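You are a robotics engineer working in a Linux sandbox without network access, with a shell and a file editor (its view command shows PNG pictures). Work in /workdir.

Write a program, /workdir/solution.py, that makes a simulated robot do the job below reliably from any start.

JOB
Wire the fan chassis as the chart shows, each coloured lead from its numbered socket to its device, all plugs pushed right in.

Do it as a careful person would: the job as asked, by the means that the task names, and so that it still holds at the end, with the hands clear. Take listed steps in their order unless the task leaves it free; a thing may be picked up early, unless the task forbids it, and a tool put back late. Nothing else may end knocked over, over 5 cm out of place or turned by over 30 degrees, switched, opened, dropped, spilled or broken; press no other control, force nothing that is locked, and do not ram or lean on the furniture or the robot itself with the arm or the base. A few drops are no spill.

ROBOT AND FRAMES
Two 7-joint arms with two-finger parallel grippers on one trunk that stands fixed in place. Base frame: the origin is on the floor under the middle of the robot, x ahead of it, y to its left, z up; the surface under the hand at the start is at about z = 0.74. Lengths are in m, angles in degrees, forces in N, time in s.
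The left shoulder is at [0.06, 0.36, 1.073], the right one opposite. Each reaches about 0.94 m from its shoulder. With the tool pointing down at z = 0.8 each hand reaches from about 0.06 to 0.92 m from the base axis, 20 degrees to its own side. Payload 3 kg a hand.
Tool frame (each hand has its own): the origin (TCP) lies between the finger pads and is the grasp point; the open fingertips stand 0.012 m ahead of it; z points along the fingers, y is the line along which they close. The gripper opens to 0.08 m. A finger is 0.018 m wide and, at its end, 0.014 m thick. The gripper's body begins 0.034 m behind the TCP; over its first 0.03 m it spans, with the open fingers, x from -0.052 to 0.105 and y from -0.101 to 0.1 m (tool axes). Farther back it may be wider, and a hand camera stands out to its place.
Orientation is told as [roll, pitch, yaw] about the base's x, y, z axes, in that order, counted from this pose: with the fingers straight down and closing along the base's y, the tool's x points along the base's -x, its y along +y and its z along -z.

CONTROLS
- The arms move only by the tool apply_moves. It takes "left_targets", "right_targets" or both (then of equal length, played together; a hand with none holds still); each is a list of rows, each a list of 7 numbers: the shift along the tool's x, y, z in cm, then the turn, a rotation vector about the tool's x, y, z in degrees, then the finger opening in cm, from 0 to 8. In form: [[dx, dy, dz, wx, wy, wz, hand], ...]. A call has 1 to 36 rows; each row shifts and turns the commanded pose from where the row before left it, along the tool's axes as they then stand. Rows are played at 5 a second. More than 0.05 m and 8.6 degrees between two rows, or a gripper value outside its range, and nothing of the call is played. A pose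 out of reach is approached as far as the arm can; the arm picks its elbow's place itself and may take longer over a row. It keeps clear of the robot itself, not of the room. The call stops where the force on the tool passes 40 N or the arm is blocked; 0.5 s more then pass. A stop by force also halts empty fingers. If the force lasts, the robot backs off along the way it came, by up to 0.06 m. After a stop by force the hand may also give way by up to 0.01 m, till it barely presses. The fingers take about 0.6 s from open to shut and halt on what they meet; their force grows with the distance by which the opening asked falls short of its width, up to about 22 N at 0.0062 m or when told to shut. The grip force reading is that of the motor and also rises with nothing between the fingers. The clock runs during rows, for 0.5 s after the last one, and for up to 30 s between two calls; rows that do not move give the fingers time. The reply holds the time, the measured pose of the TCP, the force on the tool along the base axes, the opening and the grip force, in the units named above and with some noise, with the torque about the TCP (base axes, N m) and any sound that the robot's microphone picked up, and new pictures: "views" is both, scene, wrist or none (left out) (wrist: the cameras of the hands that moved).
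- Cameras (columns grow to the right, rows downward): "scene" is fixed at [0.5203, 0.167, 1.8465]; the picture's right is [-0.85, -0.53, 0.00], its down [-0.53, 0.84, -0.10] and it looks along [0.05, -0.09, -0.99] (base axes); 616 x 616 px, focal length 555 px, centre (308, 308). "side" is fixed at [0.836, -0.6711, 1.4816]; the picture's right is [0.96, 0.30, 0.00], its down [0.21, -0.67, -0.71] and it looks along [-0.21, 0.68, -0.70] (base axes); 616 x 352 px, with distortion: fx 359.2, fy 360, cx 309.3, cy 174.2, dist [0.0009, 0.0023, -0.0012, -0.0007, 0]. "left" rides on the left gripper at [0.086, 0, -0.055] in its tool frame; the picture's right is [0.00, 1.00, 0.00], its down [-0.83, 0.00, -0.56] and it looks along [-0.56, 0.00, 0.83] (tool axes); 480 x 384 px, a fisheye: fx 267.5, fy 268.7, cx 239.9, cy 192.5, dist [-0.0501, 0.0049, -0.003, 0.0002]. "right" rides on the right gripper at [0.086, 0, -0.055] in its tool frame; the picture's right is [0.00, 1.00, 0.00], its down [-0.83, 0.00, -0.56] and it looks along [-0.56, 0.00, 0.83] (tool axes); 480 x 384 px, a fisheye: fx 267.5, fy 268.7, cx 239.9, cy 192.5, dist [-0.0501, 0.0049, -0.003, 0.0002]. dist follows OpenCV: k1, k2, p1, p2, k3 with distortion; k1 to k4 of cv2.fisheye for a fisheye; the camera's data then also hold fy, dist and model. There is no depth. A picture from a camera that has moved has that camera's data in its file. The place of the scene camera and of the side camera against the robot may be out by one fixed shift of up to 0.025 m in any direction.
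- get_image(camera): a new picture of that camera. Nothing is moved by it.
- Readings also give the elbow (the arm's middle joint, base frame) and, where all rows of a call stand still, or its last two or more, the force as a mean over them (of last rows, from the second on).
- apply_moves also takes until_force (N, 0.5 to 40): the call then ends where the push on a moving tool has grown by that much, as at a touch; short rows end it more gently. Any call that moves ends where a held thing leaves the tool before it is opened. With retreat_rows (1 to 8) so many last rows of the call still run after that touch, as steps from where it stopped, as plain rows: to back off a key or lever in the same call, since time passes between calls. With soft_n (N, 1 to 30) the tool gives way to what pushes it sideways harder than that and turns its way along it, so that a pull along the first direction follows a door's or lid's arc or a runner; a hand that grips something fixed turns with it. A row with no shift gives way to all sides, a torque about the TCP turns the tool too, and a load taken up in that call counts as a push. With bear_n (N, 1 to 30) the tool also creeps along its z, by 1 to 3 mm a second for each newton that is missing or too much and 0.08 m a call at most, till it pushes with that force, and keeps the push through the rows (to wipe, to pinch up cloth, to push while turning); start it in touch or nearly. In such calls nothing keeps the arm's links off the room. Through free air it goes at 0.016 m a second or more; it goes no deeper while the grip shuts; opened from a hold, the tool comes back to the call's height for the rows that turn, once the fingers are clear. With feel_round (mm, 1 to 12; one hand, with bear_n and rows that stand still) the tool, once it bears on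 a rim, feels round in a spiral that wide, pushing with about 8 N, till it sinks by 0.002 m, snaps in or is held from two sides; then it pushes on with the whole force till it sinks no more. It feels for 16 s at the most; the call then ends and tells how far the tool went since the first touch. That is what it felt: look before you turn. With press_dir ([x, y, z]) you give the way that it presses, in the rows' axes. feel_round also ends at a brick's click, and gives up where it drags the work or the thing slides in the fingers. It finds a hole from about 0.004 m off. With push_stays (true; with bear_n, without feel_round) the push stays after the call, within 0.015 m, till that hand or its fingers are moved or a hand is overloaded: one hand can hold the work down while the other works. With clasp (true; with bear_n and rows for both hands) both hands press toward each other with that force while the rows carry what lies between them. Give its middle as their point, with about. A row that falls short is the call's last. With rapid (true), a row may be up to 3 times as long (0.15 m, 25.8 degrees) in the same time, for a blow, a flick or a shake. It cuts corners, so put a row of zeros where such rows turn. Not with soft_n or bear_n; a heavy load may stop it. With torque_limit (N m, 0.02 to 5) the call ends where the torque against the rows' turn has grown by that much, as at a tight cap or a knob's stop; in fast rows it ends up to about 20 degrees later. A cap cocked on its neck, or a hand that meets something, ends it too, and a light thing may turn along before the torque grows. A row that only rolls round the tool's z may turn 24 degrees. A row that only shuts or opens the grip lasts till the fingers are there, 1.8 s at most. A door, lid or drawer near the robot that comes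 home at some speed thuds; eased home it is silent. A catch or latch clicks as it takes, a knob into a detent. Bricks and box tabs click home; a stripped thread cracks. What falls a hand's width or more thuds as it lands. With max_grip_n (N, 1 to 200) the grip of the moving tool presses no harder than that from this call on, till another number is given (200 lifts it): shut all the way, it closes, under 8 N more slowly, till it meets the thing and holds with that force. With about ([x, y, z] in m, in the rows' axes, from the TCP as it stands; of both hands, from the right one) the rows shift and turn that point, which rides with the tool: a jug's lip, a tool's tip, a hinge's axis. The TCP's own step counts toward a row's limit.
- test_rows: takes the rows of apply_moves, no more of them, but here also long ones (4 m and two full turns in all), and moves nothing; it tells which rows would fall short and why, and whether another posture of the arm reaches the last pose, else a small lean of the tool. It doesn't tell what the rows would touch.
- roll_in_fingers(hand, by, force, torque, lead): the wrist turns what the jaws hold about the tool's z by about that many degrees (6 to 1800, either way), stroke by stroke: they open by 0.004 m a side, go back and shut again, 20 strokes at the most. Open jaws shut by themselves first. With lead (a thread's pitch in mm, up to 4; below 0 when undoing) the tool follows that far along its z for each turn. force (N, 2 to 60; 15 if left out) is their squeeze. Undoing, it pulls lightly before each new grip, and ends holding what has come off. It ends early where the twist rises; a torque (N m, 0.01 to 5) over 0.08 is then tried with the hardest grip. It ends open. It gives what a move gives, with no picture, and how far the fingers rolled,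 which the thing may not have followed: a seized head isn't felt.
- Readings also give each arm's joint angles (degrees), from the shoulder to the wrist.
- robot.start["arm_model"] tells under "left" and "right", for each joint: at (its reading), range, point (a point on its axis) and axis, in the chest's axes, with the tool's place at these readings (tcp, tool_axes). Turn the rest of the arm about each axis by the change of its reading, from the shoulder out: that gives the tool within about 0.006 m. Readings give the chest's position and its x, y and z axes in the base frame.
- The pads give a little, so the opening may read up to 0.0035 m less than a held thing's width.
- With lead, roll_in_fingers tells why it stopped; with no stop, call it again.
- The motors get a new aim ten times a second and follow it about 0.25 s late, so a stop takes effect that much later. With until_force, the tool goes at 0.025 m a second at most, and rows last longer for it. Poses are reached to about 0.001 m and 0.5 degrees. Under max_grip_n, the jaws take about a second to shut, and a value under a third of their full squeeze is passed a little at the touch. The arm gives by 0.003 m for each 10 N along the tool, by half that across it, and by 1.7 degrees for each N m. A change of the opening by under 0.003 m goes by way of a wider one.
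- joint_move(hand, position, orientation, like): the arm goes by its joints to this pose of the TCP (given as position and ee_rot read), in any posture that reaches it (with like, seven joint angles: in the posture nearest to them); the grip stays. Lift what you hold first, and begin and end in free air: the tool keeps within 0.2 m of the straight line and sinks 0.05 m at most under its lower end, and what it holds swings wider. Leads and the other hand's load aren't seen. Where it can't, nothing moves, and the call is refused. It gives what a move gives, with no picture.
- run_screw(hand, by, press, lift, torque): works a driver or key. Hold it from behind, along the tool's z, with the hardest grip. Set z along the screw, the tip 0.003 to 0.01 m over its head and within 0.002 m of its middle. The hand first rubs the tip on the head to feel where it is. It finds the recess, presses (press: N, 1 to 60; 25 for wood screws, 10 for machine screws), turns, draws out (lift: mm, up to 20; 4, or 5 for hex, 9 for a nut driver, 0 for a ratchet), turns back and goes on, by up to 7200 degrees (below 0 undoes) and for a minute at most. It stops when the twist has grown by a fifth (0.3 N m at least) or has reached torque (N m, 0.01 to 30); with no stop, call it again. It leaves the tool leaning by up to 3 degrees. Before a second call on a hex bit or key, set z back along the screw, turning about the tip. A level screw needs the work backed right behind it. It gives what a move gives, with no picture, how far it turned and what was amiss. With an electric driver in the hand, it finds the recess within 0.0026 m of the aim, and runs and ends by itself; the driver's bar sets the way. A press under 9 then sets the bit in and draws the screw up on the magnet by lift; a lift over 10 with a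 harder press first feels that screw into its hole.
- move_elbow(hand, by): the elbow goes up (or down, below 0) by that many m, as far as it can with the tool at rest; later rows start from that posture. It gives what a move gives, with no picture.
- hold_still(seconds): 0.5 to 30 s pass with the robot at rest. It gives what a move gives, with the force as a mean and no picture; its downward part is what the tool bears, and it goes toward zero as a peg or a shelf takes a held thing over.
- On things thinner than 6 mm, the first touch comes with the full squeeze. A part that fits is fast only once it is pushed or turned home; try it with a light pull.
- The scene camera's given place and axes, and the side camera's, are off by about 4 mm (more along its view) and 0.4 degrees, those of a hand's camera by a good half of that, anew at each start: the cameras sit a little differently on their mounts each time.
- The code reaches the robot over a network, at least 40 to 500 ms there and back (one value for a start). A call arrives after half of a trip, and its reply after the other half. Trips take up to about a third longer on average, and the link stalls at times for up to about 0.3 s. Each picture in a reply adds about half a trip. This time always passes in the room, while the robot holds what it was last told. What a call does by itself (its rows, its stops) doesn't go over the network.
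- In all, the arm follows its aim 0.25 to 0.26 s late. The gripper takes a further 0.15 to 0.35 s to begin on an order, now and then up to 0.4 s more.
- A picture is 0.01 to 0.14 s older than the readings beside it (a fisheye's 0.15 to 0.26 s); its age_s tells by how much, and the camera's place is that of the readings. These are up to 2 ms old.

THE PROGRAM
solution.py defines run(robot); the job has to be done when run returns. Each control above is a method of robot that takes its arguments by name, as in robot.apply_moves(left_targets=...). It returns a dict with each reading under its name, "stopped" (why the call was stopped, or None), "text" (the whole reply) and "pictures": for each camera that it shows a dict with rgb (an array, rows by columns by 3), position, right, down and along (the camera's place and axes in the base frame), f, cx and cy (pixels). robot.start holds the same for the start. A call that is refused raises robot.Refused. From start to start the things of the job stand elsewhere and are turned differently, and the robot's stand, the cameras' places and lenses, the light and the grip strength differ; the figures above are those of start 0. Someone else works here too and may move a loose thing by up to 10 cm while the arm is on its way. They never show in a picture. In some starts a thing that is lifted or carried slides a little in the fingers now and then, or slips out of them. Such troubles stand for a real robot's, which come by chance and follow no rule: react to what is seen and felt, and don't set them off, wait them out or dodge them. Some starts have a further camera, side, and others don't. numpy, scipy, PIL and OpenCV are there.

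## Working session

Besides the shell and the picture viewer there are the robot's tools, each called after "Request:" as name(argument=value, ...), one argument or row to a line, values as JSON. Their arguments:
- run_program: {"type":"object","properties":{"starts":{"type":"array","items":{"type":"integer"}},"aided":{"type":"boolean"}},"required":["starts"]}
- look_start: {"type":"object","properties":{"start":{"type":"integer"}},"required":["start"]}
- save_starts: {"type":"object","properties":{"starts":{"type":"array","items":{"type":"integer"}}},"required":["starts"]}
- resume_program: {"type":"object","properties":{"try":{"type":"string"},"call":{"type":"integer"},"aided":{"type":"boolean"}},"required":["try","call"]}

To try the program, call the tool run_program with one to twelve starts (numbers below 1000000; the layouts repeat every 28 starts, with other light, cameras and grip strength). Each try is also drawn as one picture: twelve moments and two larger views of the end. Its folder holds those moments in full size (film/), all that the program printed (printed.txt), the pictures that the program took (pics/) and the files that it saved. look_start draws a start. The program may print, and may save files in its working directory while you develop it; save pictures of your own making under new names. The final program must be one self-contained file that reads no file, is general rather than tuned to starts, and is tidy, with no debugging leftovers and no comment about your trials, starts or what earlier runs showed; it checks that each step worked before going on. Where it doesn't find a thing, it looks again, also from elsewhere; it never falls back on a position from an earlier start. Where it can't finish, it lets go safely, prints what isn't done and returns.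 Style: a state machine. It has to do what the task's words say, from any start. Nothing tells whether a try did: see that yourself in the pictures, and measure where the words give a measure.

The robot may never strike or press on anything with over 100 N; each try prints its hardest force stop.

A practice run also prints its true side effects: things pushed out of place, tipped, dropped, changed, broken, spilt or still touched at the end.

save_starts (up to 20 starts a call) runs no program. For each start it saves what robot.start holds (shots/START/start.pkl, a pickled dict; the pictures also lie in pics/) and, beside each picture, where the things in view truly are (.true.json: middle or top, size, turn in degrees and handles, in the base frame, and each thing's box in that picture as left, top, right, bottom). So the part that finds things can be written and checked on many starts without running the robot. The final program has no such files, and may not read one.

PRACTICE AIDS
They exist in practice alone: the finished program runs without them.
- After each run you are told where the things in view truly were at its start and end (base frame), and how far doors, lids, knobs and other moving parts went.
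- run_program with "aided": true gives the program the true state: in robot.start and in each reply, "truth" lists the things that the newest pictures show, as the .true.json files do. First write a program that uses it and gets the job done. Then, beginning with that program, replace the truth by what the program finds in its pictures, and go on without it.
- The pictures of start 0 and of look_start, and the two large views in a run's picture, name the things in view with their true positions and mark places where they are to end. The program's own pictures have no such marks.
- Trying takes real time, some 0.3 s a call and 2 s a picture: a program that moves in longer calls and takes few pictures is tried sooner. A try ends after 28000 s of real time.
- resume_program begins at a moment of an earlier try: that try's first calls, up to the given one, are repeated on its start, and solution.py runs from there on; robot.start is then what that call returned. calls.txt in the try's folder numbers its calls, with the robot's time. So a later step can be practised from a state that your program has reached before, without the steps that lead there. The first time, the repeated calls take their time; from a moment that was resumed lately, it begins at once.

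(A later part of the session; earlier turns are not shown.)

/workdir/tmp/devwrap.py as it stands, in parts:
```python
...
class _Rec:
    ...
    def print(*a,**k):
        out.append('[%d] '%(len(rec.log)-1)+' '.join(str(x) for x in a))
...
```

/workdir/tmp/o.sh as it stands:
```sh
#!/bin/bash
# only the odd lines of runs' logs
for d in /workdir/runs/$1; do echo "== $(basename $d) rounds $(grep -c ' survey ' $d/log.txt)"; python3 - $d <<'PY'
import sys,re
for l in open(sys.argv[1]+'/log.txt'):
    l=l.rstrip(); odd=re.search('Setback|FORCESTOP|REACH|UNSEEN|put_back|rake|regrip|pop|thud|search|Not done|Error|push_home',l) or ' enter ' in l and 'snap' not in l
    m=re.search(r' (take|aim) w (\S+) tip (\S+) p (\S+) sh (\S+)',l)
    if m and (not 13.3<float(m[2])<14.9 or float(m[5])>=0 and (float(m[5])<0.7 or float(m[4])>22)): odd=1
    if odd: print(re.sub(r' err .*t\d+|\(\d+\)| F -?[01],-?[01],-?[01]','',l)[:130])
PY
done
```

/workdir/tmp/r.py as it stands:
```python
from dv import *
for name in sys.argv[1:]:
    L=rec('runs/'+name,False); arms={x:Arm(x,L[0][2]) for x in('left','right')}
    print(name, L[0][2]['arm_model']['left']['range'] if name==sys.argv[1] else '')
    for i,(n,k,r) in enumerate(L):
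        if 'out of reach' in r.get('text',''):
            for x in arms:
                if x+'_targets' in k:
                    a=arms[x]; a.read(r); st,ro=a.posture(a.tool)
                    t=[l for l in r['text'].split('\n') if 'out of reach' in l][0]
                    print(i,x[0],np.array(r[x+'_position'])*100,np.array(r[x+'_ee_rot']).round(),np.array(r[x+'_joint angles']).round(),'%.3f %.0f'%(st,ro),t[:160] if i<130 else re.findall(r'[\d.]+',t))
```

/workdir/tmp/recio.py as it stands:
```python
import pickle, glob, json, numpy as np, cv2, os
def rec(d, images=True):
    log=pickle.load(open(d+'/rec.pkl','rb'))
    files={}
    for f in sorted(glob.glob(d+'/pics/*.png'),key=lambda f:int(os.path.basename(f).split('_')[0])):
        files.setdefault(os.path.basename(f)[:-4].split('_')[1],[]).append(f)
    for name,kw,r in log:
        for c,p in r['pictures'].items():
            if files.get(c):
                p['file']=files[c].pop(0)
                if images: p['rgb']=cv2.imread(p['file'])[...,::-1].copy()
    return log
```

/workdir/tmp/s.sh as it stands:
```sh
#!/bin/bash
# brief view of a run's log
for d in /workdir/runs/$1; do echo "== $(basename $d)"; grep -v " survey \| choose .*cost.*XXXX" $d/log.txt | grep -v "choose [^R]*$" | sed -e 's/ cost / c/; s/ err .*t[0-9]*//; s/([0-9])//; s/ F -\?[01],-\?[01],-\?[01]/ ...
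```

View /workdir/start0/pics/000_scene.png

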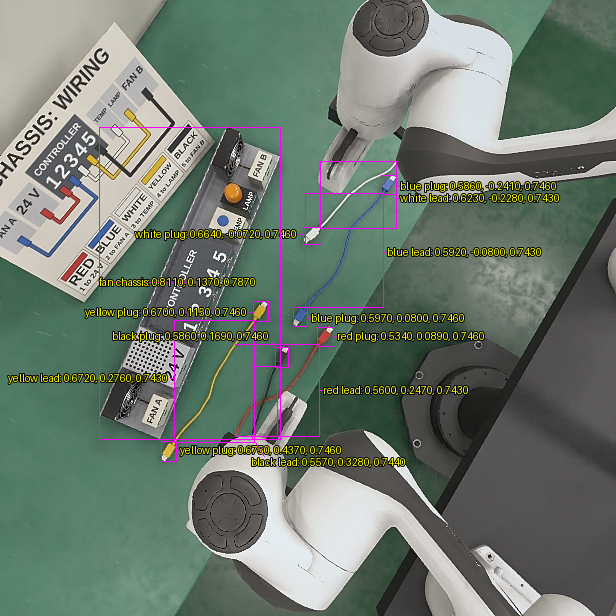

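Request:
run_program(
  starts=[133,112,113,119,121,128,129,120],
)

```text
start 133: the program ran to its end; ended at 683 s after 218 calls; force stops 0; side effects: none; picture: runs/022_start133/film.png
truly, at the start (base frame, m): red lead middle [0.545, 0.383, 0.743]; red plug middle [0.549, 0.544, 0.746], turned -1.0 degrees; red plug middle [0.537, 0.222, 0.746], turned 177.0 degrees; blue lead middle [0.57, -0.121, 0.743]; blue plug middle [0.599, 0.037, 0.746], turned -9.0 degrees; blue plug middle [0.524, -0.272, 0.746], turned 156.0 degrees; white lead middle [0.562, -0.266, 0.743]; white plug middle [0.609, -0.112, 0.746], turned -17.0 degrees; white plug middle [0.516, -0.421, 0.746], turned 163.0 degrees; yellow lead middle [0.55, 0.217, 0.743]; yellow plug middle [0.562, 0.378, 0.746], turned -3.0 degrees; yellow plug middle [0.54, 0.056, 0.746], turned 177.0 degrees; black lead middle [0.465, 0.329, 0.743]; black plug middle [0.441, 0.488, 0.746], turned 9.0 degrees; black plug middle [0.489, 0.17, 0.746], turned -172.0 degrees; fan chassis middle [0.737, 0.142, 0.787], turned -83.0 degrees
truly, at the end (base frame, m): red lead middle [0.576, 0.233, 0.76]; red plug middle [0.661, 0.216, 0.78], turned -83.0 degrees; red plug middle [0.652, 0.291, 0.78], turned -83.0 degrees; blue lead middle [0.584, 0.277, 0.77]; blue plug middle [0.641, 0.382, 0.78], turned -82.0 degrees; blue plug middle [0.665, 0.18, 0.78], turned -84.0 degrees; white lead middle [0.6, 0.06, 0.761]; white plug middle [0.686, 0.007, 0.78], turned -83.0 degrees; white plug middle [0.669, 0.145, 0.78], turned -83.0 degrees; yellow lead middle [0.606, 0.027, 0.763]; yellow plug middle [0.692, -0.047, 0.78], turned -83.0 degrees; yellow plug middle [0.674, 0.109, 0.78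], turned -83.0 degrees; black lead middle [0.62, -0.034, 0.768]; black plug middle [0.678, 0.073, 0.78], turned -83.0 degrees; black plug middle [0.701, -0.12, 0.78], turned -83.0 degrees; fan chassis middle [0.737, 0.142, 0.787], turned -83.0 degrees
[218] 683s(0) inspect -2.1 -3.5 -1.8 -2.0 -3.5 -1.6 -1.7 -1.8 -1.9 -1.6 301 MB

start 112: the program ran to its end; ended at 1252 s after 375 calls; force stops 0; side effects: none; picture: runs/022_start112/film.png
truly, at the start (base frame, m): red lead middle [0.56, 0.247, 0.743]; red plug middle [0.577, 0.404, 0.746], turned 2.0 degrees; red plug middle [0.534, 0.09, 0.746], turned 175.0 degrees; blue lead middle [0.592, -0.08, 0.743]; blue plug middle [0.597, 0.081, 0.746], turned -2.0 degrees; blue plug middle [0.587, -0.241, 0.746], turned 178.0 degrees; white lead middle [0.623, -0.228, 0.743]; white plug middle [0.664, -0.072, 0.746], turned -14.0 degrees; white plug middle [0.583, -0.383, 0.746], turned 165.0 degrees; yellow lead middle [0.672, 0.277, 0.743]; yellow plug middle [0.675, 0.437, 0.746], turned -1.0 degrees; yellow plug middle [0.67, 0.115, 0.746], turned 179.0 degrees; black lead middle [0.557, 0.328, 0.744]; black plug middle [0.535, 0.487, 0.746], turned 0.0 degrees; black plug middle [0.586, 0.169, 0.746], turned -175.0 degrees
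truly, at the end (base frame, m): red lead middle [0.645, 0.22, 0.76]; red plug middle [0.732, 0.206, 0.78], turned -80.0 degrees; red plug middle [0.719, 0.282, 0.78], turned -80.0 degrees; blue lead middle [0.652, 0.264, 0.768]; blue plug middle [0.703, 0.372, 0.78], turned -79.0 degrees; blue plug middle [0.738, 0.171, 0.78], turned -81.0 degrees; white lead middle [0.681, 0.045, 0.759]; white plug middle [0.744, 0.135, 0.78], turned -81.0 degrees; white plug middle [0.767, -0.001, 0.78], turned -80.0 degrees; yellow lead middle [0.687, 0.015, 0.759]; yellow plug middle [0.776, -0.055, 0.78], turned -81.0 degrees; yellow plug middle [0.75, 0.1, 0.78], turned -80.0 degrees; black lead middle [0.637, -0.034, 0.754]; black plug middle [0.755, 0.063, 0.78], turned -76.0 degrees; black plug middle [0.589, -0.145, 0.748], turned -91.0 degrees; red scrap tray middle [0.767, -0.787, 0.757], turned -87.0 degrees
[372] 1248s(0) survey 754.4,136.3 9.71 bla:17,-27,-21(1.7) in 9 
[372] Not done: the black lead isn't right in socket FAN B. 308 MB

start 113: the program ran to its end; ended at 747 s after 214 calls; force stops 0; side effects: none; picture: runs/022_start113/film.png
truly, at the start (base frame, m): red lead middle [0.52, 0.241, 0.743]; red plug middle [0.522, 0.402, 0.746], turned -1.0 degrees; red plug middle [0.518, 0.08, 0.746], turned 179.0 degrees; blue lead middle [0.572, -0.212, 0.743]; blue plug middle [0.547, -0.056, 0.746], turned 3.0 degrees; blue plug middle [0.608, -0.367, 0.746], turned -170.0 degrees; white lead middle [0.565, -0.286, 0.744]; white plug middle [0.595, -0.128, 0.746], turned -7.0 degrees; white plug middle [0.536, -0.443, 0.746], turned 174.0 degrees; yellow lead middle [0.629, 0.256, 0.743]; yellow plug middle [0.645, 0.416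, 0.746], turned -6.0 degrees; yellow plug middle [0.612, 0.096, 0.746], turned 174.0 degrees; black lead middle [0.48, 0.117, 0.743]; black plug middle [0.483, 0.277, 0.746], turned -1.0 degrees; black plug middle [0.478, -0.044, 0.746], turned 179.0 degrees; fan chassis middle [0.765, -0.028, 0.787], turned -78.0 degrees
truly, at the end (base frame, m): red lead middle [0.596, 0.048, 0.76]; red plug middle [0.683, 0.038, 0.78], turned -77.0 degrees; red plug middle [0.666, 0.113, 0.78], turned -78.0 degrees; blue lead middle [0.6, 0.091, 0.77]; blue plug middle [0.69, 0.003, 0.78], turned -78.0 degrees; blue plug middle [0.647, 0.202, 0.78], turned -77.0 degrees; white lead middle [0.639, -0.123, 0.759]; white plug middle [0.698, -0.032, 0.78], turned -78.0 degrees; white plug middle [0.727, -0.167, 0.78], turned -78.0 degrees; yellow lead middle [0.647, -0.156, 0.762]; yellow plug middle [0.739, -0.221, 0.78], turned -78.0 degrees; yellow plug middle [0.706, -0.067, 0.78], turned -77.0 degrees; black lead middle [0.666, -0.214, 0.766]; black plug middle [0.755, -0.292, 0.78], turned -78.0 degrees; black plug middle [0.713, -0.102, 0.78], turned -78.0 degrees; fan chassis middle [0.765, -0.028, 0.787], turned -78.0 degrees
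[214] 747s(1) inspect -2.5 -3.6 -2.6 -4.5 -1.6 -1.7 -1.6 -1.7 -1.8 -1.9 302 MB

start 119: the program ran to its end; ended at 813 s after 244 calls; force stops 1, the hardest at 40 N; side effects: none; picture: runs/022_start119/film.png
truly, at the start (base frame, m): red lead middle [0.627, 0.091, 0.743]; red plug middle [0.584, 0.246, 0.746], turned 16.0 degrees; red plug middle [0.67, -0.064, 0.746], turned -164.0 degrees; blue lead middle [0.683, -0.271, 0.743]; blue plug middle [0.717, -0.114, 0.746], turned -12.0 degrees; blue plug middle [0.649, -0.428, 0.746], turned 168.0 degrees; white lead middle [0.619, -0.374, 0.743]; white plug middle [0.609, -0.214, 0.746], turned 4.0 degrees; white plug middle [0.63, -0.535, 0.746], turned -176.0 degrees; yellow lead middle [0.73, 0.185, 0.743]; yellow plug middle [0.732, 0.345, 0.746], turned -1.0 degrees; yellow plug middle [0.727, 0.023, 0.746], turned 179.0 degrees; black lead middle [0.679, 0.168, 0.743]; black plug middle [0.664, 0.328, 0.746], turned 5.0 degrees; black plug middle [0.694, 0.008, 0.746], turned -175.0 degrees
truly, at the end (base frame, m): red lead middle [0.687, 0.035, 0.76]; red plug middle [0.763, 0.094, 0.78], turned -83.0 degrees; red plug middle [0.773, 0.019, 0.78], turned -82.0 degrees; blue lead middle [0.696, 0.079, 0.768]; blue plug middle [0.751, 0.185, 0.78], turned -82.0 degrees; blue plug middle [0.778, -0.017, 0.78], turned -83.0 degrees; white lead middle [0.715, -0.138, 0.761]; white plug middle [0.782, -0.052, 0.78], turned -83.0 degrees; white plug middle [0.801, -0.189, 0.78], turned -83.0 degrees; yellow lead middle [0.722, -0.171, 0.761]; yellow plug middle [0.787, -0.088, 0.78], turned -82.0 degrees; yellow plug middle [0.808, -0.244, 0.78], turned -82.0 degrees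; black lead middle [0.738, -0.231, 0.76]; black plug middle [0.817, -0.316, 0.78], turned -83.0 degrees; black plug middle [0.792, -0.124, 0.78], turned -81.0 degrees; fan chassis middle [0.85, -0.054, 0.787], turned -83.0 degrees
[244] 813s(1) inspect -0.8 -1.2 -2.6 -3.0 -2.9 -3.1 -3.1 -0.9 -1.0 -0.9 298 MB

start 121: the program ran to its end; ended at 850 s after 274 calls; force stops 0; side effects: none; picture: runs/022_start121/film.png
truly, at the start (base frame, m): red lead middle [0.68, 0.185, 0.743]; red plug middle [0.711, 0.343, 0.746], turned -11.0 degrees; red plug middle [0.649, 0.027, 0.746], turned 169.0 degrees; blue lead middle [0.714, -0.24, 0.743]; blue plug middle [0.718, -0.079, 0.746], turned -1.0 degrees; blue plug middle [0.711, -0.401, 0.746], turned 179.0 degrees; white lead middle [0.587, -0.187, 0.743]; white plug middle [0.538, -0.033, 0.746], turned 18.0 degrees; white plug middle [0.636, -0.34, 0.746], turned -162.0 degrees; yellow lead middle [0.773, 0.353, 0.743]; yellow plug middle [0.806, 0.511, 0.746], turned -12.0 degrees; yellow plug middle [0.74, 0.196, 0.746], turned 168.0 degrees; black lead middle [0.61, 0.369, 0.743]; black plug middle [0.636, 0.527, 0.746], turned -9.0 degrees; black plug middle [0.584, 0.21, 0.746], turned 171.0 degrees; fan chassis middle [0.863, 0.135, 0.787], turned -90.0 degrees
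truly, at the end (base frame, m): red lead middle [0.713, 0.246, 0.76]; red plug middle [0.797, 0.294, 0.78], turned -91.0 degrees; red plug middle [0.797, 0.217, 0.78], turned -90.0 degrees; blue lead middle [0.728, 0.288, 0.769]; blue plug middle [0.797, 0.385, 0.78], turned -89.0 degrees; blue plug middle [0.797, 0.181, 0.78], turned -91.0 degrees; white lead middle [0.718, 0.069, 0.76]; white plug middle [0.797, 0.145, 0.78], turned -90.0 degrees; white plug middle [0.796, 0.007, 0.78], turned -90.0 degrees; yellow lead middle [0.721, 0.036, 0.759]; yellow plug middle [0.796, -0.047, 0.78], turned -90.0 degrees; yellow plug middle [0.797, 0.109, 0.78], turned -90.0 degrees; black lead middle [0.726, -0.026, 0.767]; black plug middle [0.796, 0.073, 0.78], turned -90.0 degrees; black plug middle [0.796, -0.12, 0.78], turned -90.0 degrees; fan chassis middle [0.863, 0.135, 0.787], turned -90.0 degrees
[274] 850s(1) inspect -2.5 -2.9 -2.5 -3.3 -1.1 -2.0 -1.8 -1.1 -1.5 -3.3 313 MB

start 128: the program ran to its end; ended at 883 s after 262 calls; force stops 0; side effects: none; picture: runs/022_start128/film.png
truly, at the start (base frame, m): red lead middle [0.622, 0.323, 0.743]; red plug middle [0.601, 0.482, 0.746], turned 8.0 degrees; red plug middle [0.644, 0.163, 0.746], turned -172.0 degrees; blue lead middle [0.564, -0.098, 0.743]; blue plug middle [0.543, 0.056, 0.746], turned -4.0 degrees; blue plug middle [0.612, -0.25, 0.746], turned -165.0 degrees; white lead middle [0.576, -0.163, 0.744]; white plug middle [0.596, -0.005, 0.746], turned -4.0 degrees; white plug middle [0.564, -0.322, 0.746], turned -178.0 degrees; yellow lead middle [0.65, 0.264, 0.743]; yellow plug middle [0.645, 0.425, 0.746], turned 2.0 degrees; yellow plug middle [0.655,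 0.103, 0.746], turned -178.0 degrees; black lead middle [0.586, 0.262, 0.743]; black plug middle [0.582, 0.423, 0.746], turned 2.0 degrees; black plug middle [0.591, 0.101, 0.746], turned -179.0 degrees; fan chassis middle [0.786, 0.049, 0.787], turned -84.0 degrees
truly, at the end (base frame, m): red lead middle [0.626, 0.141, 0.76]; red plug middle [0.711, 0.123, 0.78], turned -83.0 degrees; red plug middle [0.703, 0.199, 0.78], turned -84.0 degrees; blue lead middle [0.634, 0.185, 0.77]; blue plug middle [0.715, 0.088, 0.78], turned -84.0 degrees; blue plug middle [0.692, 0.29, 0.78], turned -82.0 degrees; white lead middle [0.651, -0.033, 0.759]; white plug middle [0.719, 0.052, 0.78], turned -84.0 degrees; white plug middle [0.734, -0.085, 0.78], turned -84.0 degrees; yellow lead middle [0.655, -0.065, 0.762]; yellow plug middle [0.723, 0.016, 0.78], turned -84.0 degrees; yellow plug middle [0.74, -0.14, 0.78], turned -84.0 degrees; black lead middle [0.67, -0.127, 0.772]; black plug middle [0.727, -0.02, 0.78], turned -84.0 degrees; black plug middle [0.748, -0.213, 0.78], turned 96.0 degrees; fan chassis middle [0.786, 0.049, 0.787], turned -84.0 degrees
[262] 883s(1) inspect -1.7 -1.5 -1.8 -1.1 -3.4 -1.3 -1.4 -1.3 -1.2 -1.4 294 MB

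start 129: the program ran to its end; ended at 696 s after 223 calls; force stops 0; side effects: none; picture: runs/022_start129/film.png
truly, at the start (base frame, m): red lead middle [0.621, 0.417, 0.743]; red plug middle [0.662, 0.572, 0.746], turned -18.0 degrees; red plug middle [0.609, 0.26, 0.746], turned -176.0 degrees; blue lead middle [0.679, -0.127, 0.743]; blue plug middle [0.616, 0.021, 0.746], turned 23.0 degrees; blue plug middle [0.742, -0.275, 0.746], turned -157.0 degrees; white lead middle [0.568, -0.127, 0.743]; white plug middle [0.557, 0.034, 0.746], turned 4.0 degrees; white plug middle [0.58, -0.287, 0.746], turned -176.0 degrees; yellow lead middle [0.693, 0.355, 0.743]; yellow plug middle [0.706, 0.515, 0.746], turned -4.0 degrees; yellow plug middle [0.68, 0.194, 0.746], turned 175.0 degrees; black lead middle [0.562, 0.257, 0.743]; black plug middle [0.531, 0.416, 0.746], turned 10.0 degrees; black plug middle [0.594, 0.099, 0.746], turned -169.0 degrees; fan chassis middle [0.787, 0.11, 0.787], turned -89.0 degrees
truly, at the end (base frame, m): red lead middle [0.635, 0.218, 0.761]; red plug middle [0.719, 0.267, 0.78], turned -90.0 degrees; red plug middle [0.72, 0.191, 0.78], turned -89.0 degrees; blue lead middle [0.649, 0.26, 0.77]; blue plug middle [0.72, 0.155, 0.78], turned -90.0 degrees; blue plug middle [0.718, 0.359, 0.78], turned -89.0 degrees; white lead middle [0.643, 0.041, 0.761]; white plug middle [0.72, 0.119, 0.78], turned -89.0 degrees; white plug middle [0.722, -0.019, 0.78], turned -89.0 degrees; yellow lead middle [0.646, 0.009, 0.761]; yellow plug middle [0.723, -0.074, 0.78], turned -89.0 degrees; yellow plug middle [0.721, 0.083, 0.78], turned -89.0 degrees; black lead middle [0.652, -0.053, 0.767]; black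 plug middle [0.724, -0.147, 0.78], turned -89.0 degrees; black plug middle [0.721, 0.047, 0.78], turned -89.0 degrees; fan chassis middle [0.787, 0.11, 0.787], turned -89.0 degrees
[223] 696s(0) inspect -3.8 -3.8 -3.4 -3.6 -3.6 -2.4 -2.9 -3.2 -3.1 -2.9 288 MB

start 120: the program ran to its end; ended at 729 s after 219 calls; force stops 0; side effects: none; picture: runs/022_start120/film.png
truly, at the start (base frame, m): red lead middle [0.569, 0.384, 0.743]; red plug middle [0.604, 0.541, 0.746], turned -13.0 degrees; red plug middle [0.533, 0.227, 0.746], turned 167.0 degrees; blue lead middle [0.562, -0.083, 0.743]; blue plug middle [0.565, 0.078, 0.746], turned -1.0 degrees; blue plug middle [0.558, -0.244, 0.746], turned 179.0 degrees; white lead middle [0.61, -0.238, 0.743]; white plug middle [0.587, -0.078, 0.746], turned 8.0 degrees; white plug middle [0.633, -0.397, 0.746], turned -172.0 degrees; yellow lead middle [0.596, 0.209, 0.743]; yellow plug middle [0.581, 0.37, 0.746], turned 5.0 degrees; yellow plug middle [0.611, 0.049, 0.746], turned -175.0 degrees; black lead middle [0.631, 0.325, 0.743]; black plug middle [0.687, 0.476, 0.746], turned -20.0 degrees; black plug middle [0.575, 0.175, 0.746], turned 159.0 degrees; fan chassis middle [0.743, 0.084, 0.787], turned -84.0 degrees
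truly, at the end (base frame, m): red lead middle [0.583, 0.178, 0.761]; red plug middle [0.661, 0.234, 0.78], turned -85.0 degrees; red plug middle [0.669, 0.158, 0.78], turned -84.0 degrees; blue lead middle [0.592, 0.221, 0.77]; blue plug middle [0.673, 0.123, 0.78], turned -85.0 degrees; blue plug middle [0.652, 0.325, 0.78], turned -83.0 degrees; white lead middle [0.607, 0.003, 0.759]; white plug middle [0.676, 0.087, 0.78], turned -84.0 degrees; white plug middle [0.69, -0.051, 0.78], turned -84.0 degrees; yellow lead middle [0.611, -0.03, 0.761]; yellow plug middle [0.696, -0.105, 0.78], turned -84.0 degrees; yellow plug middle [0.68, 0.051, 0.78], turned -85.0 degrees; black lead middle [0.624, -0.09, 0.766]; black plug middle [0.683, 0.015, 0.78], turned -84.0 degrees; black plug middle [0.703, -0.178, 0.78], turned -84.0 degrees; fan chassis middle [0.743, 0.084, 0.787], turned -84.0 degrees
[219] 729s(1) inspect -3.3 -3.0 -2.8 -2.9 -2.7 -1.5 -1.7 -1.9 -2.3 -1.8 296 MB
```

```bash
cd /workdir; tmp/o.sh '022_*'; tmp/s.sh 022_start112 | tail -60
```

```text
== 022_start112 rounds 27
[21] 89s take w 33.9 tip -5.0,0.0,-1.7 p 15 sh -1.00  REACH
[21] Setback in TAKE: a hand fell short of its goal
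[238] 862s take w 14.4 tip -6.3,0.1,-1.3 p 35 sh 0.93
[239] 865s put_back 15,-31,-89
[243] 881s lay_down 15,-31,-92 REACH
[254] 918s take w 11.5 tip -5.0,0.0,-2.1 p 15 sh -1.00
[255] 920s put_back 18,-29,-55
[266] 950s take w 11.2 tip -5.0,0.0,-0.9 p 15 sh -1.00
[267] 952s put_back 18,-29,-55
[279] 987s take w 11.4 tip -1.0,0.0,-4.4 p -0 sh -1.00
[280] 989s put_back 18,-29,-55
[292] 1020s take w 11.3 tip -5.0,0.0,-1.6 p 15 sh -1.00
[293] 1022s put_back 18,-29,-55
[305] 1056s take w 11.1 tip -1.0,0.0,-4.2 p -0 sh -1.00
[306] 1059s put_back 18,-29,-55
[318] 1092s take w 11.4 tip -1.0,0.0,-2.7 p 8 sh -1.00
[319] 1095s put_back 18,-29,-55
[331] 1129s take w 11.5 tip -5.0,0.0,-2.3 p 8 sh -1.00
[332] 1133s put_back 18,-29,-55
[343] 1163s take w 11.5 tip -5.0,0.0,-1.4 p 15 sh -1.00
[344] 1166s put_back 18,-29,-55
[356] 1199s take w 11.6 tip -1.0,0.0,-3.6 p -0 sh -1.00
[357] 1202s put_back 18,-29,-55
[368] 1239s take w 11.1 tip -1.0,0.0,-0.2 p 28 sh -1.00
[369] 1242s put_back 17,-27,-21
[372] Not done: the black lead isn't right in socket FAN B.
== 022_start113 rounds 13
[96] 365s enter 0.7,-0.1,-0.4!
[97] 367s push_home 3.3,-0.1,-0.1  snap
== 022_start119 rounds 16
[54] 204s take w 14.3 tip -4.8,-0.0,-3.7 p 33 sh 1.00
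[54] Setback in HOIST: there is no room for the black lead
[56] 208s lay_down 15,-13,75 FORCESTOP
== 022_start120 rounds 13
[116] 406s enter -2.5,0.4,-0.3!
[117] 409s push_home 0.8,0.5,-0.4!  snap
[132] 446s enter -0.6,-0.6,-0.7!
[133] 448s push_home 1.2,-0.6,-0.7  snap
[212] 703s aim w 14.2 tip -5.6,0.2,-5.0 p 3 sh 0.64 dc 0.0,-0.5
== 022_start121 rounds 18
[105] 362s take w 14.1 tip -4.8,-0.0,-2.6 p 32 sh 0.93
[106] 364s put_back 16,28,91
[195] 631s take w 14.5 tip -8.7,0.0,-0.5 p 23 sh 1.00
[197] 636s aim w 14.0 tip -6.0,-0.2,-0.9 p 23 sh 0.93 dc -0.0,0.0
[226] 726s take w 14.6 tip -5.1,-0.0,-4.1 p 30 sh 1.00
[226] Setback in HOIST: there is no room for the black lead
[239] 756s take w 14.4 tip -2.8,0.0,-2.4 p 36 sh 0.93
[239] Setback in HOIST: there is no room for the black lead
== 022_start128 rounds 16
[237] 800s aim w 14.4 tip -5.7,-0.0,-1.8 p 32 sh 1.00 dc -0.0,0.9
[239] 810s put_back 16,-31,-91
== 022_start129 rounds 14
[137] 446s enter -6.9,-0.1,0.2!
[170] 543s put_back 16,-27,-55
== 022_start133 rounds 13
[177] 559s enter -7.7,-0.7,-0.4!
[183] 669s approach yellow 24,-82,-131->4 right p15 r0 s15 b5 h0 c5.0 
[187] 678s take w 14.2 tip -5.0,0.0,-2.1 p 15 sh -1.00 
[191] 712s hoist 15,-4,90 w14.2
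[193] 718s aim w 14.1 tip -6.7,0.0,-2.1 p 15 sh 1.00 dc -0.0,1.3 
[195] 724s enter -0.8,0.0,-0.3!  snap
[201] 740s approach yellow 15,-27,-85->LAMP right p15 r0 s15 b5 h0 c1.9 
[205] 750s take w 14.3 tip -6.5,0.0,-3.6 p 19 sh 1.00 
[207] 755s aim w 14.1 tip -6.5,0.0,-3.6 p 19 sh 1.00 dc -0.0,0.1 
[209] 762s enter 1.3,0.2,-0.3!  snap
[215] 779s approach black 22,-72,-123->5 right p15 r0 s15 b5 h0 c5.0 
[219] 788s take w 14.5 tip -5.0,0.0,-1.8 p 15 sh -1.00 
[223] 821s hoist 15,-9,90 w14.2
[225] 827s aim w 14.2 tip -4.8,-0.0,-2.0 p 15 sh 1.00 dc -0.0,0.6 
[227] 833s enter -0.1,0.4,0.1!  snap
[234] 853s approach black 15,-31,-89->FAN B right p15 r0 s15 b5 h0 c1.9 
[238] 862s take w 14.4 tip -6.3,0.1,-1.3 p 35 sh 0.93 
[239] 865s put_back 15,-31,-89
[243] 881s lay_down 15,-31,-92 REACH
[250] 909s approach black 14,-32,-91->FAN B right p15 r0 s15 b5 h0 c1.9 
[254] 918s take w 11.5 tip -5.0,0.0,-2.1 p 15 sh -1.00 
[255] 920s put_back 18,-29,-55
[257] 926s lay_down 18,-29,-55
[262] 941s approach black 20,-28,-67->FAN B right p15 r0 s15 b5 h0 c1.9 
[266] 950s take w 11.2 tip -5.0,0.0,-0.9 p 15 sh -1.00 
[267] 952s put_back 18,-29,-55
[269] 959s lay_down 18,-29,-55
[275] 977s approach black 20,-28,-63->FAN B right p0 r0 s-15 b1 h0 c4.1 
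[279] 987s take w 11.4 tip -1.0,0.0,-4.4 p -0 sh -1.00 
[280] 989s put_back 18,-29,-55
[282] 994s lay_down 18,-29,-55
[288] 1011s approach black 17,-28,-46->FAN B right p15 r0 s15 b5 h0 c1.9 
[292] 1020s take w 11.3 tip -5.0,0.0,-1.6 p 15 sh -1.00 
[293] 1022s put_back 18,-29,-55
[295] 1029s lay_down 18,-29,-55
[301] 1047s approach black 18,-28,-54->FAN B right p0 r0 s-15 b1 h0 c4.1 
[305] 1056s take w 11.1 tip -1.0,0.0,-4.2 p -0 sh -1.00 
[306] 1059s put_back 18,-29,-55
[308] 1063s lay_down 18,-29,-55
[314] 1081s approach black 18,-29,-57->FAN B right p8 r0 s30 b1 h0 c10.0 
[318] 1092s take w 11.4 tip -1.0,0.0,-2.7 p 8 sh -1.00 
[319] 1095s put_back 18,-29,-55
[321] 1101s lay_down 18,-29,-55
[327] 1118s approach black 17,-28,-29->FAN B right p8 r0 s30 b5 h0 c7.1 
[331] 1129s take w 11.5 tip -5.0,0.0,-2.3 p 8 sh -1.00 
[332] 1133s put_back 18,-29,-55
[334] 1138s lay_down 18,-29,-55
[339] 1154s approach black 19,-26,-32->FAN B right p15 r0 s15 b5 h0 c1.8 
[343] 1163s take w 11.5 tip -5.0,0.0,-1.4 p 15 sh -1.00 
[344] 1166s put_back 18,-29,-55
[346] 1172s lay_down 18,-29,-55
[352] 1189s approach black 19,-26,-32->FAN B right p0 r0 s-15 b1 h0 c4.1 
[356] 1199s take w 11.6 tip -1.0,0.0,-3.6 p -0 sh -1.00 
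[357] 1202s put_back 18,-29,-55
[359] 1208s lay_down 18,-29,-55
[364] 1228s approach black 17,-27,-21->FAN B left p28 r0 s-30 b1 h0 c8.2 
[368] 1239s take w 11.1 tip -1.0,0.0,-0.2 p 28 sh -1.00 
[369] 1242s put_back 17,-27,-21
[371] 1247s lay_down 17,-27,-21
[372] Not done: the black lead isn't right in socket FAN B.
[374] 1252s finish .
```

```bash
cd /workdir; cat tmp/z.py tmp/c.py tmp/v.py; python3 tmp/c.py 022_start112 232 258; python3 tmp/r.py 022_start112; python3 tmp/z.py 022_start112:238 022_start112:205 022_start119:54 022_start121:105 022_start121:226 022_start121:239 022_start128:237
```

```text
from dv import *
ims=[];lb=[]
for a in sys.argv[1:]:
    name,i=a.split(':'); i=int(i); R=Run(name); v=R.view(i)
    st=[s for s in R.L[i][2]['states'] if s['holding'] is not None][-1]; held=v.tool@inverse(st['holding'])
    im,o=crop(v,v.project(held[:3,3]),45,4); ims.append(im.copy()); lb.append(a)
    for b in(PLUG_BODY,PLUG_NOSE): draw_box(im,v,held,b,4,o)
    ims.append(im); lb.append('')
    print(a,[ (t['centre'],t['yaw'],t['tilt']) for t in R.L[i][2].get('truth',[]) if 'plug' in t['name'] and np.linalg.norm(t['centre']-held[:3,3])<0.02],held[:3,3].round(4).tolist())
mont(ims,4,'tmp/m.png',1,lb)
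from dv import *
L=rec('runs/'+sys.argv[1],False); C=None
for i,(n,k,r) in enumerate(L):
    for s in r.get('states',[]): C=s['chassis']
    if int(sys.argv[2])<=i<=int(sys.argv[3]):
        for a in('left','right'):
            if a+'_targets' in k:
                T=inverse(C)@tool_pose(r[a+'_position'],*r[a+'_ee_rot'][::-1])@FINGERS_DOWN
                print(i,a[0],len(k[a+'_targets']),(1000*T[:3,3]+(0,0,40)).round(0),Rotation.from_matrix(T[:3,:3]).as_euler('xyz',degrees=True).round(0),'w%.1f'%(1000*r[a+'_grip_width']),np.array(r[a+'_wrist_force'])@C[:3,:3],(r['stopped'] or '')[:70],*[l for l in r['text'].split('\n') if l.startswith('heard')],*r['pictures'])
from dv import *
L=rec('runs/'+sys.argv[1],False); fs=[];lb=[]
for a in sys.argv[3:]:
    i=int(a.rstrip('lr'))
    for c,p in L[i][2]['pictures'].items():
        if a[-1].isdigit() or c[0]==a[-1]: fs.append(p['file']); lb.append(f'{i}{c[0]}')
sc=float(sys.argv[2]); mont(fs,min(len(fs),int(3.01/sc)),'tmp/m.png',sc,lb)
233 l 13 [-199.  520.  259.] [ 0. -8.  0.] w79.7 [-0.8  0.8 -0.1] 
233 r 13 [-155. -324.  141.] [  0.  -0. -92.] w60.0 [ 0.3 -0.1 -0.2] 
234 r 4 [-155. -321.   73.] [ -0.   0. -91.] w60.0 [-0.1 -0.8 -0.6]  right
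235 r 9 [-154. -301.   31.] [  0. -15. -74.] w29.2 [-0.2  0.2  0.1] 
236 r 6 [-156. -300.   16.] [  0. -15. -74.] w29.2 [ 0.8  0.9 -0.1] 
237 r 5 [-156. -300.   16.] [  0. -15. -74.] w14.4 [-0.1 -0.5  0.5] 
238 r 6 [-155. -300.   76.] [  0. -15. -74.] w14.4 [ 0.2 -0.1 -0.5]  right
239 r 6 [-154. -294.   75.] [ -0. -35. -89.] w14.4 [-0.7  0.7  0.3] 
240 r 36 [-155. -296.   39.] [   0.  -35. -168.] w14.3 [ 0.3  0.5 -0.4] 
241 r 10 [-155. -295.   29.] [ -0. -35. -93.] w14.4 [ 0.3  0.5 -0.1] 
242 r 5 [-153. -296.   25.] [  1. -35. -93.] w14.4 [0.  0.  1.7] 
243 r 2 [-154. -296.   25.] [  1. -35. -93.] w50.2 [0.3 0.6 0.1] 
244 r 36 [-153. -297.  116.] [  2. -35. -15.] w50.2 [ 0.6 -1.5 -0.6] 
245 r 10 [-155. -296.  138.] [  1. -35. -93.] w50.2 [-0.6  0.7  0.8] 
246 l 17 [-211.  201.  250.] [ 0. -8. -0.] w79.7 [-0.4  0.1 -0.1]  right left
246 r 17 [-209. -200.  251.] [-0. -8. -0.] w80.1 [-0.6 -0.8  0.5]  right left
247 l 10 [-197.  518.  259.] [-0. -8. -0.] w79.7 [ 0.7 -0.8  0.3]  right left
247 r 10 [-199. -523.  258.] [ 0. -8. -0.] w80.1 [-0.2  0.3  0.6]  right left
249 l 12 [-200.  521.  261.] [-0. -8. -0.] w79.7 [ 0.2 -0.4  0.6] 
249 r 12 [-134. -332.  139.] [  0.  -0. -88.] w59.8 [ 0.5 -0.5  0.4] 
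250 r 4 [-137. -329.   74.] [  0.   0. -88.] w59.8 [0.4 0.2 0.2]  right
251 r 8 [-136. -312.   33.] [  0. -15. -76.] w28.9 [ 0.   0.1 -0.5] 
252 r 6 [-136. -311.   15.] [  0. -15. -76.] w28.9 [-0.6 -0.2 -0.3] 
253 r 5 [-136. -311.   15.] [  0. -15. -77.] w11.5 [-0.8 -0.1  1.2] 
254 r 6 [-137. -311.   75.] [  0. -15. -77.] w11.5 [-0.1  0.6 -0.1]  right
255 r 4 [-185. -285.   75.] [  0. -15. -55.] w11.5 [ 1.4  0.7 -0.8] 
256 r 11 [-178. -281.   83.] [-56.  -9. -42.] w11.5 [ 1.4  0.3 -0.3] 
257 r 2 [-178. -281.   82.] [-56.  -9. -42.] w50.5 [-0.2 -0.4 -0.6] 
258 r 3 [-177. -281.  140.] [-56.  -9. -42.] w50.5 [ 0.1 -0.   0.3] 
022_start112 [[-164.0, 164.0], [-99.0, 99.0], [-164.0, 164.0], [6.0, 174.0], [-164.0, 164.0], [-33.0, 179.0], [-209.0, 119.0]]
21 r [66.6 11.9 81.8] [  10.  -10. -137.] [  34.   79.   24.   28.  -34.   86. -176.] 0.719 -180 right hand out of reach, approached as far as the arm can: row 5 (row 5: the arm is stretched; short by 0.001 m and 6.0 degrees)
241 r [ 65.1 -18.   76.9] [ -0. -35. -83.] [ -21.   69.   60.   95.  -88.   91. -209.] 0.584 -223 ['10', '10', '7', '1', '0.001', '4.0']
022_start112:238 [] [0.6557, -0.1941, 0.8037]
022_start112:205 [] [0.6488, -0.1529, 0.8056]
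022_start119:54 [] [0.6625, -0.1997, 0.8069]
022_start121:105 [] [0.648, 0.418, 0.8054]
022_start121:226 [] [0.667, -0.0913, 0.8072]
022_start121:239 [] [0.6675, -0.0928, 0.8032]
022_start128:237 [] [0.7039, -0.2187, 0.7687]
```

View /workdir/tmp/m.png

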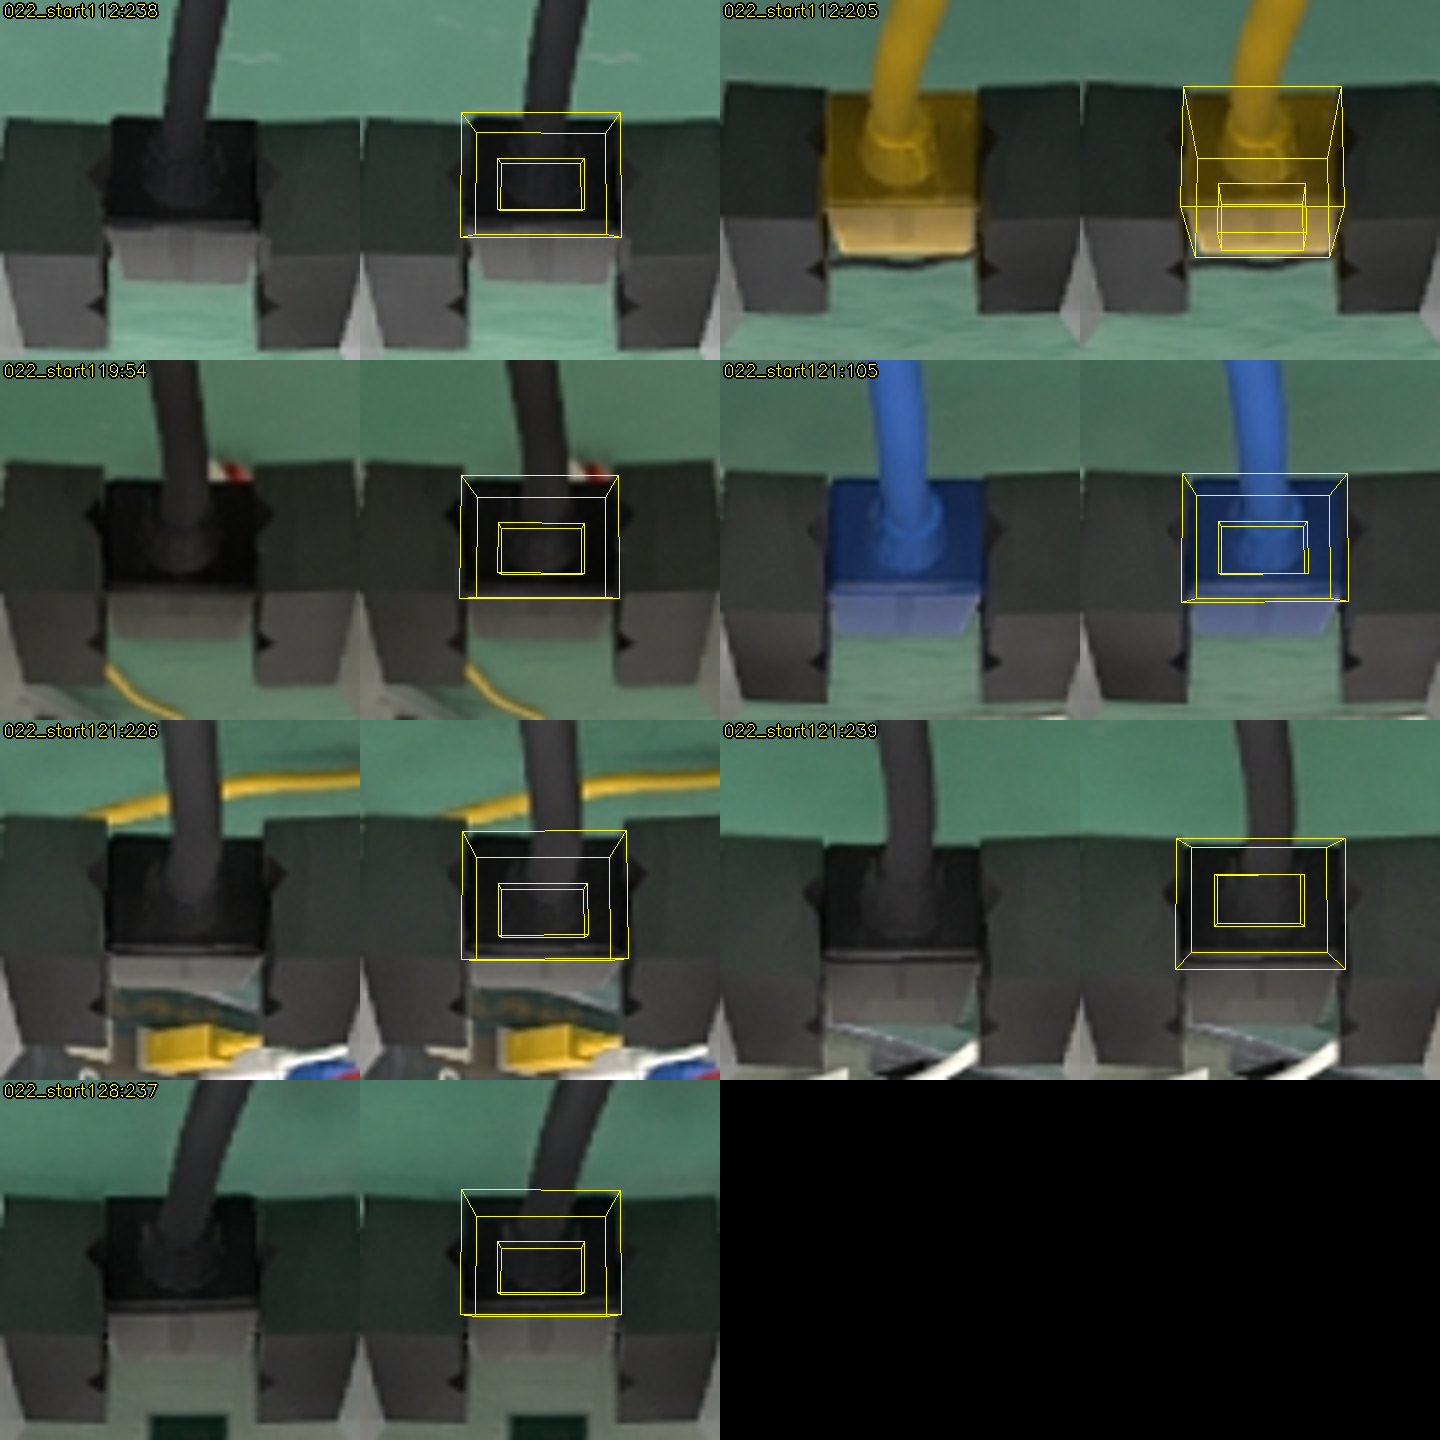

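```bash
cd /workdir; cat tmp/t37.py; echo ------; cat tmp/t38.py; ls tmp/*.pkl; python3 tmp/c.py 022_start112 14 26; tmp/s.sh 022_start112 | head -22; python3 tmp/v.py 022_start112 1.0 $(python3 - <<'EOF'
import sys; sys.path.insert(0,'tmp')
from recio import rec
L=rec('runs/022_start112',False)
print(*[i for i in range(12,24) if len(L[i][2]['pictures'])==1])
EOF
)
```

```text
# collect held-plug fits with their guesses and the truth
from dv import *
import pickle
D=[]
for d in sorted(glob.glob('runs/02[0-9]_*')):
    if not os.path.exists(d+'/rec.pkl'): continue
    R=Run(d[5:]); prev=None
    for i,(n,k,r) in enumerate(R.L):
        for s in r.get('states',[]):
            if s['name']=='aim' and r['pictures'] and r.get('truth'):
                v=R.view(i); g=v.tool@inverse(prev); c=s['errand'][0]
                try: _,T=R.truth(i,g,c)
                except ValueError: continue
                if d>'runs/020': v.blank_from(transform(s['chassis'],(0,SOCKETS[s['errand'][2]],-0.009)))
                if apart(T,g)<0.012 and 0.0128<v.opening<0.0156: D.append((d[5:]+':%d'%i,v,c,g,T))
            prev=s['holding']
pickle.dump(D,open('tmp/held.pkl','wb')); print(len(D))
------
from dv import *
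import pickle
E=[];S=[];X,Z,P=map(float,sys.argv[1:4]) if len(sys.argv)>1 else (0,0,0)
for n,v,c,g,T in pickle.load(open('tmp/held.pkl','rb')):
    f,sh=fit_held_plug(v,c,g@pose((-X/1000,0,-Z/1000),pitch=-P),0.001); e=1000*transform(inverse(T),transform(f,(0.022,0,0)))-(22,0,0); p=np.degrees(np.arcsin(-(inverse(T)@f)[2,0]))
    E.append([*e,p]); S.append(sh)
    if abs(e[0])>3 or abs(e[2])>1.5 or abs(p)>4 or sh<0.7: print(n,c,e,round(p),round(sh,2))
E=np.array(E); print(len(E),E.mean(0).round(2).tolist(),E.std(0).round(2).tolist(),np.percentile(S,(0,10,50)).round(2).tolist())
tmp/ch.pkl
tmp/held.pkl
tmp/truth.pkl
14 r 2 [ -54. -468.   15.] [  0. -15.  60.] w50.5 [-0.5 -0.1 -0.2] 
15 r 5 [ -55. -467.  140.] [  0. -15.  60.] w50.5 [-0.1 -0.1  0.2] 
16 l 11 [-210.  201.  250.] [-0. -8.  0.] w79.7 [-0.1 -0.3 -0.5]  right left
16 r 11 [-210. -200.  248.] [ 0. -8. -0.] w79.8 [-0.2 -0.3 -0.4]  right left
17 l 10 [-198.  517.  260.] [ 0. -8. -0.] w79.7 [-0.3  0.2 -0.3]  right left
17 r 10 [-199. -520.  264.] [-0. -8.  0.] w79.8 [ 0.1 -0.1  1.1]  right left
19 l 32 [-202.  522.  260.] [ 0. -8. -0.] w79.7 [-0.5  0.2 -0.4] 
19 r 32 [-86.  -3. 138.] [  12.   -8. -119.] w59.8 [ 0.6 -0.   0.6] 
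20 r 4 [-88.  -1.  78.] [  12.   -8. -119.] w59.8 [0.3 0.2 0.2]  right
21 r 30 [-90.  -4.  78.] [  10.  -10. -147.] w33.9 [ 0.6 -0.8  0.2] 
22 r 3 [-89.  -4. 138.] [  10.  -10. -147.] w33.9 [ 0.7 -0.3 -0.8] 
23 l 30 [-210.  200.  251.] [ 0. -8. -0.] w79.7 [ 0.1 -0.3  0.1]  right left
23 r 30 [-210. -199.  253.] [-0. -8. -0.] w80.0 [-0.  -0.2  0.5]  right left
24 l 10 [-200.  522.  257.] [-0. -8.  0.] w79.7 [ 0.2 -0.7  0.1]  right left
24 r 10 [-198. -521.  259.] [ 0. -8.  0.] w80.0 [0.5 0.8 0. ]  right left
25 l 13 [-31. 323. 141.] [ 0. -0. 94.] w59.8 [ 0.   0.1 -0.1] 
25 r 13 [-235. -706.  260.] [-0. -8.  0.] w80.0 [ 0.1 -0.3  1.1] 
26 l 4 [-31. 323.  73.] [ 0. -0. 94.] w59.8 [ 0.5  0.4 -0.3]  left
== 022_start112
[4] 14s approach black 16,6,-94->for red right p15 r0 s30 b5 h0 c5.4 
[8] 27s take w 14.4 tip -5.0,0.0,-1.7 p 15 sh -1.00 
[11] 56s hoist 5,-46,60 w14.1
[14] 61s lay_down 5,-46,60
[20] 87s approach yellow 9,-1,-102->for red right p22 r0 s155 b5 h1 c6.1 
[21] 89s take w 33.9 tip -5.0,0.0,-1.7 p 15 sh -1.00  REACH
[21] Setback in TAKE: a hand fell short of its goal
[26] 111s approach yellow 3,31,81->for red left p15 r0 s205 b5 h0 c5.6 
[30] 124s take w 14.2 tip -5.0,0.0,-1.1 p 15 sh -1.00 
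[34] 152s hoist 15,7,100 w14.2
[37] 158s lay_down 15,7,100
[42] 176s approach yellow 15,7,97->for red right p15 r0 s-15 b5 h0 c5.1 
[46] 185s take w 14.2 tip -5.0,0.0,-2.1 p 15 sh -1.00 
[49] 213s hoist 4,-59,50 w14.2
[52] 219s lay_down 4,-59,50
[57] 235s approach red 13,29,82->1 left p15 r0 s-15 b5 h0 c4.8 
[61] 244s take w 14.3 tip -5.0,0.0,-2.1 p 15 sh -1.00 
[65] 277s hoist 19,6,-100 w14.3
[67] 283s aim w 14.3 tip -7.3,-0.0,-3.4 p 15 sh 1.00 dc 0.0,1.0 
[69] 290s enter -0.0,-0.4,-0.4!  snap
[76] 311s approach red 15,31,88->24 V left p0 r0 s0 b5 h0 c1.7 
```

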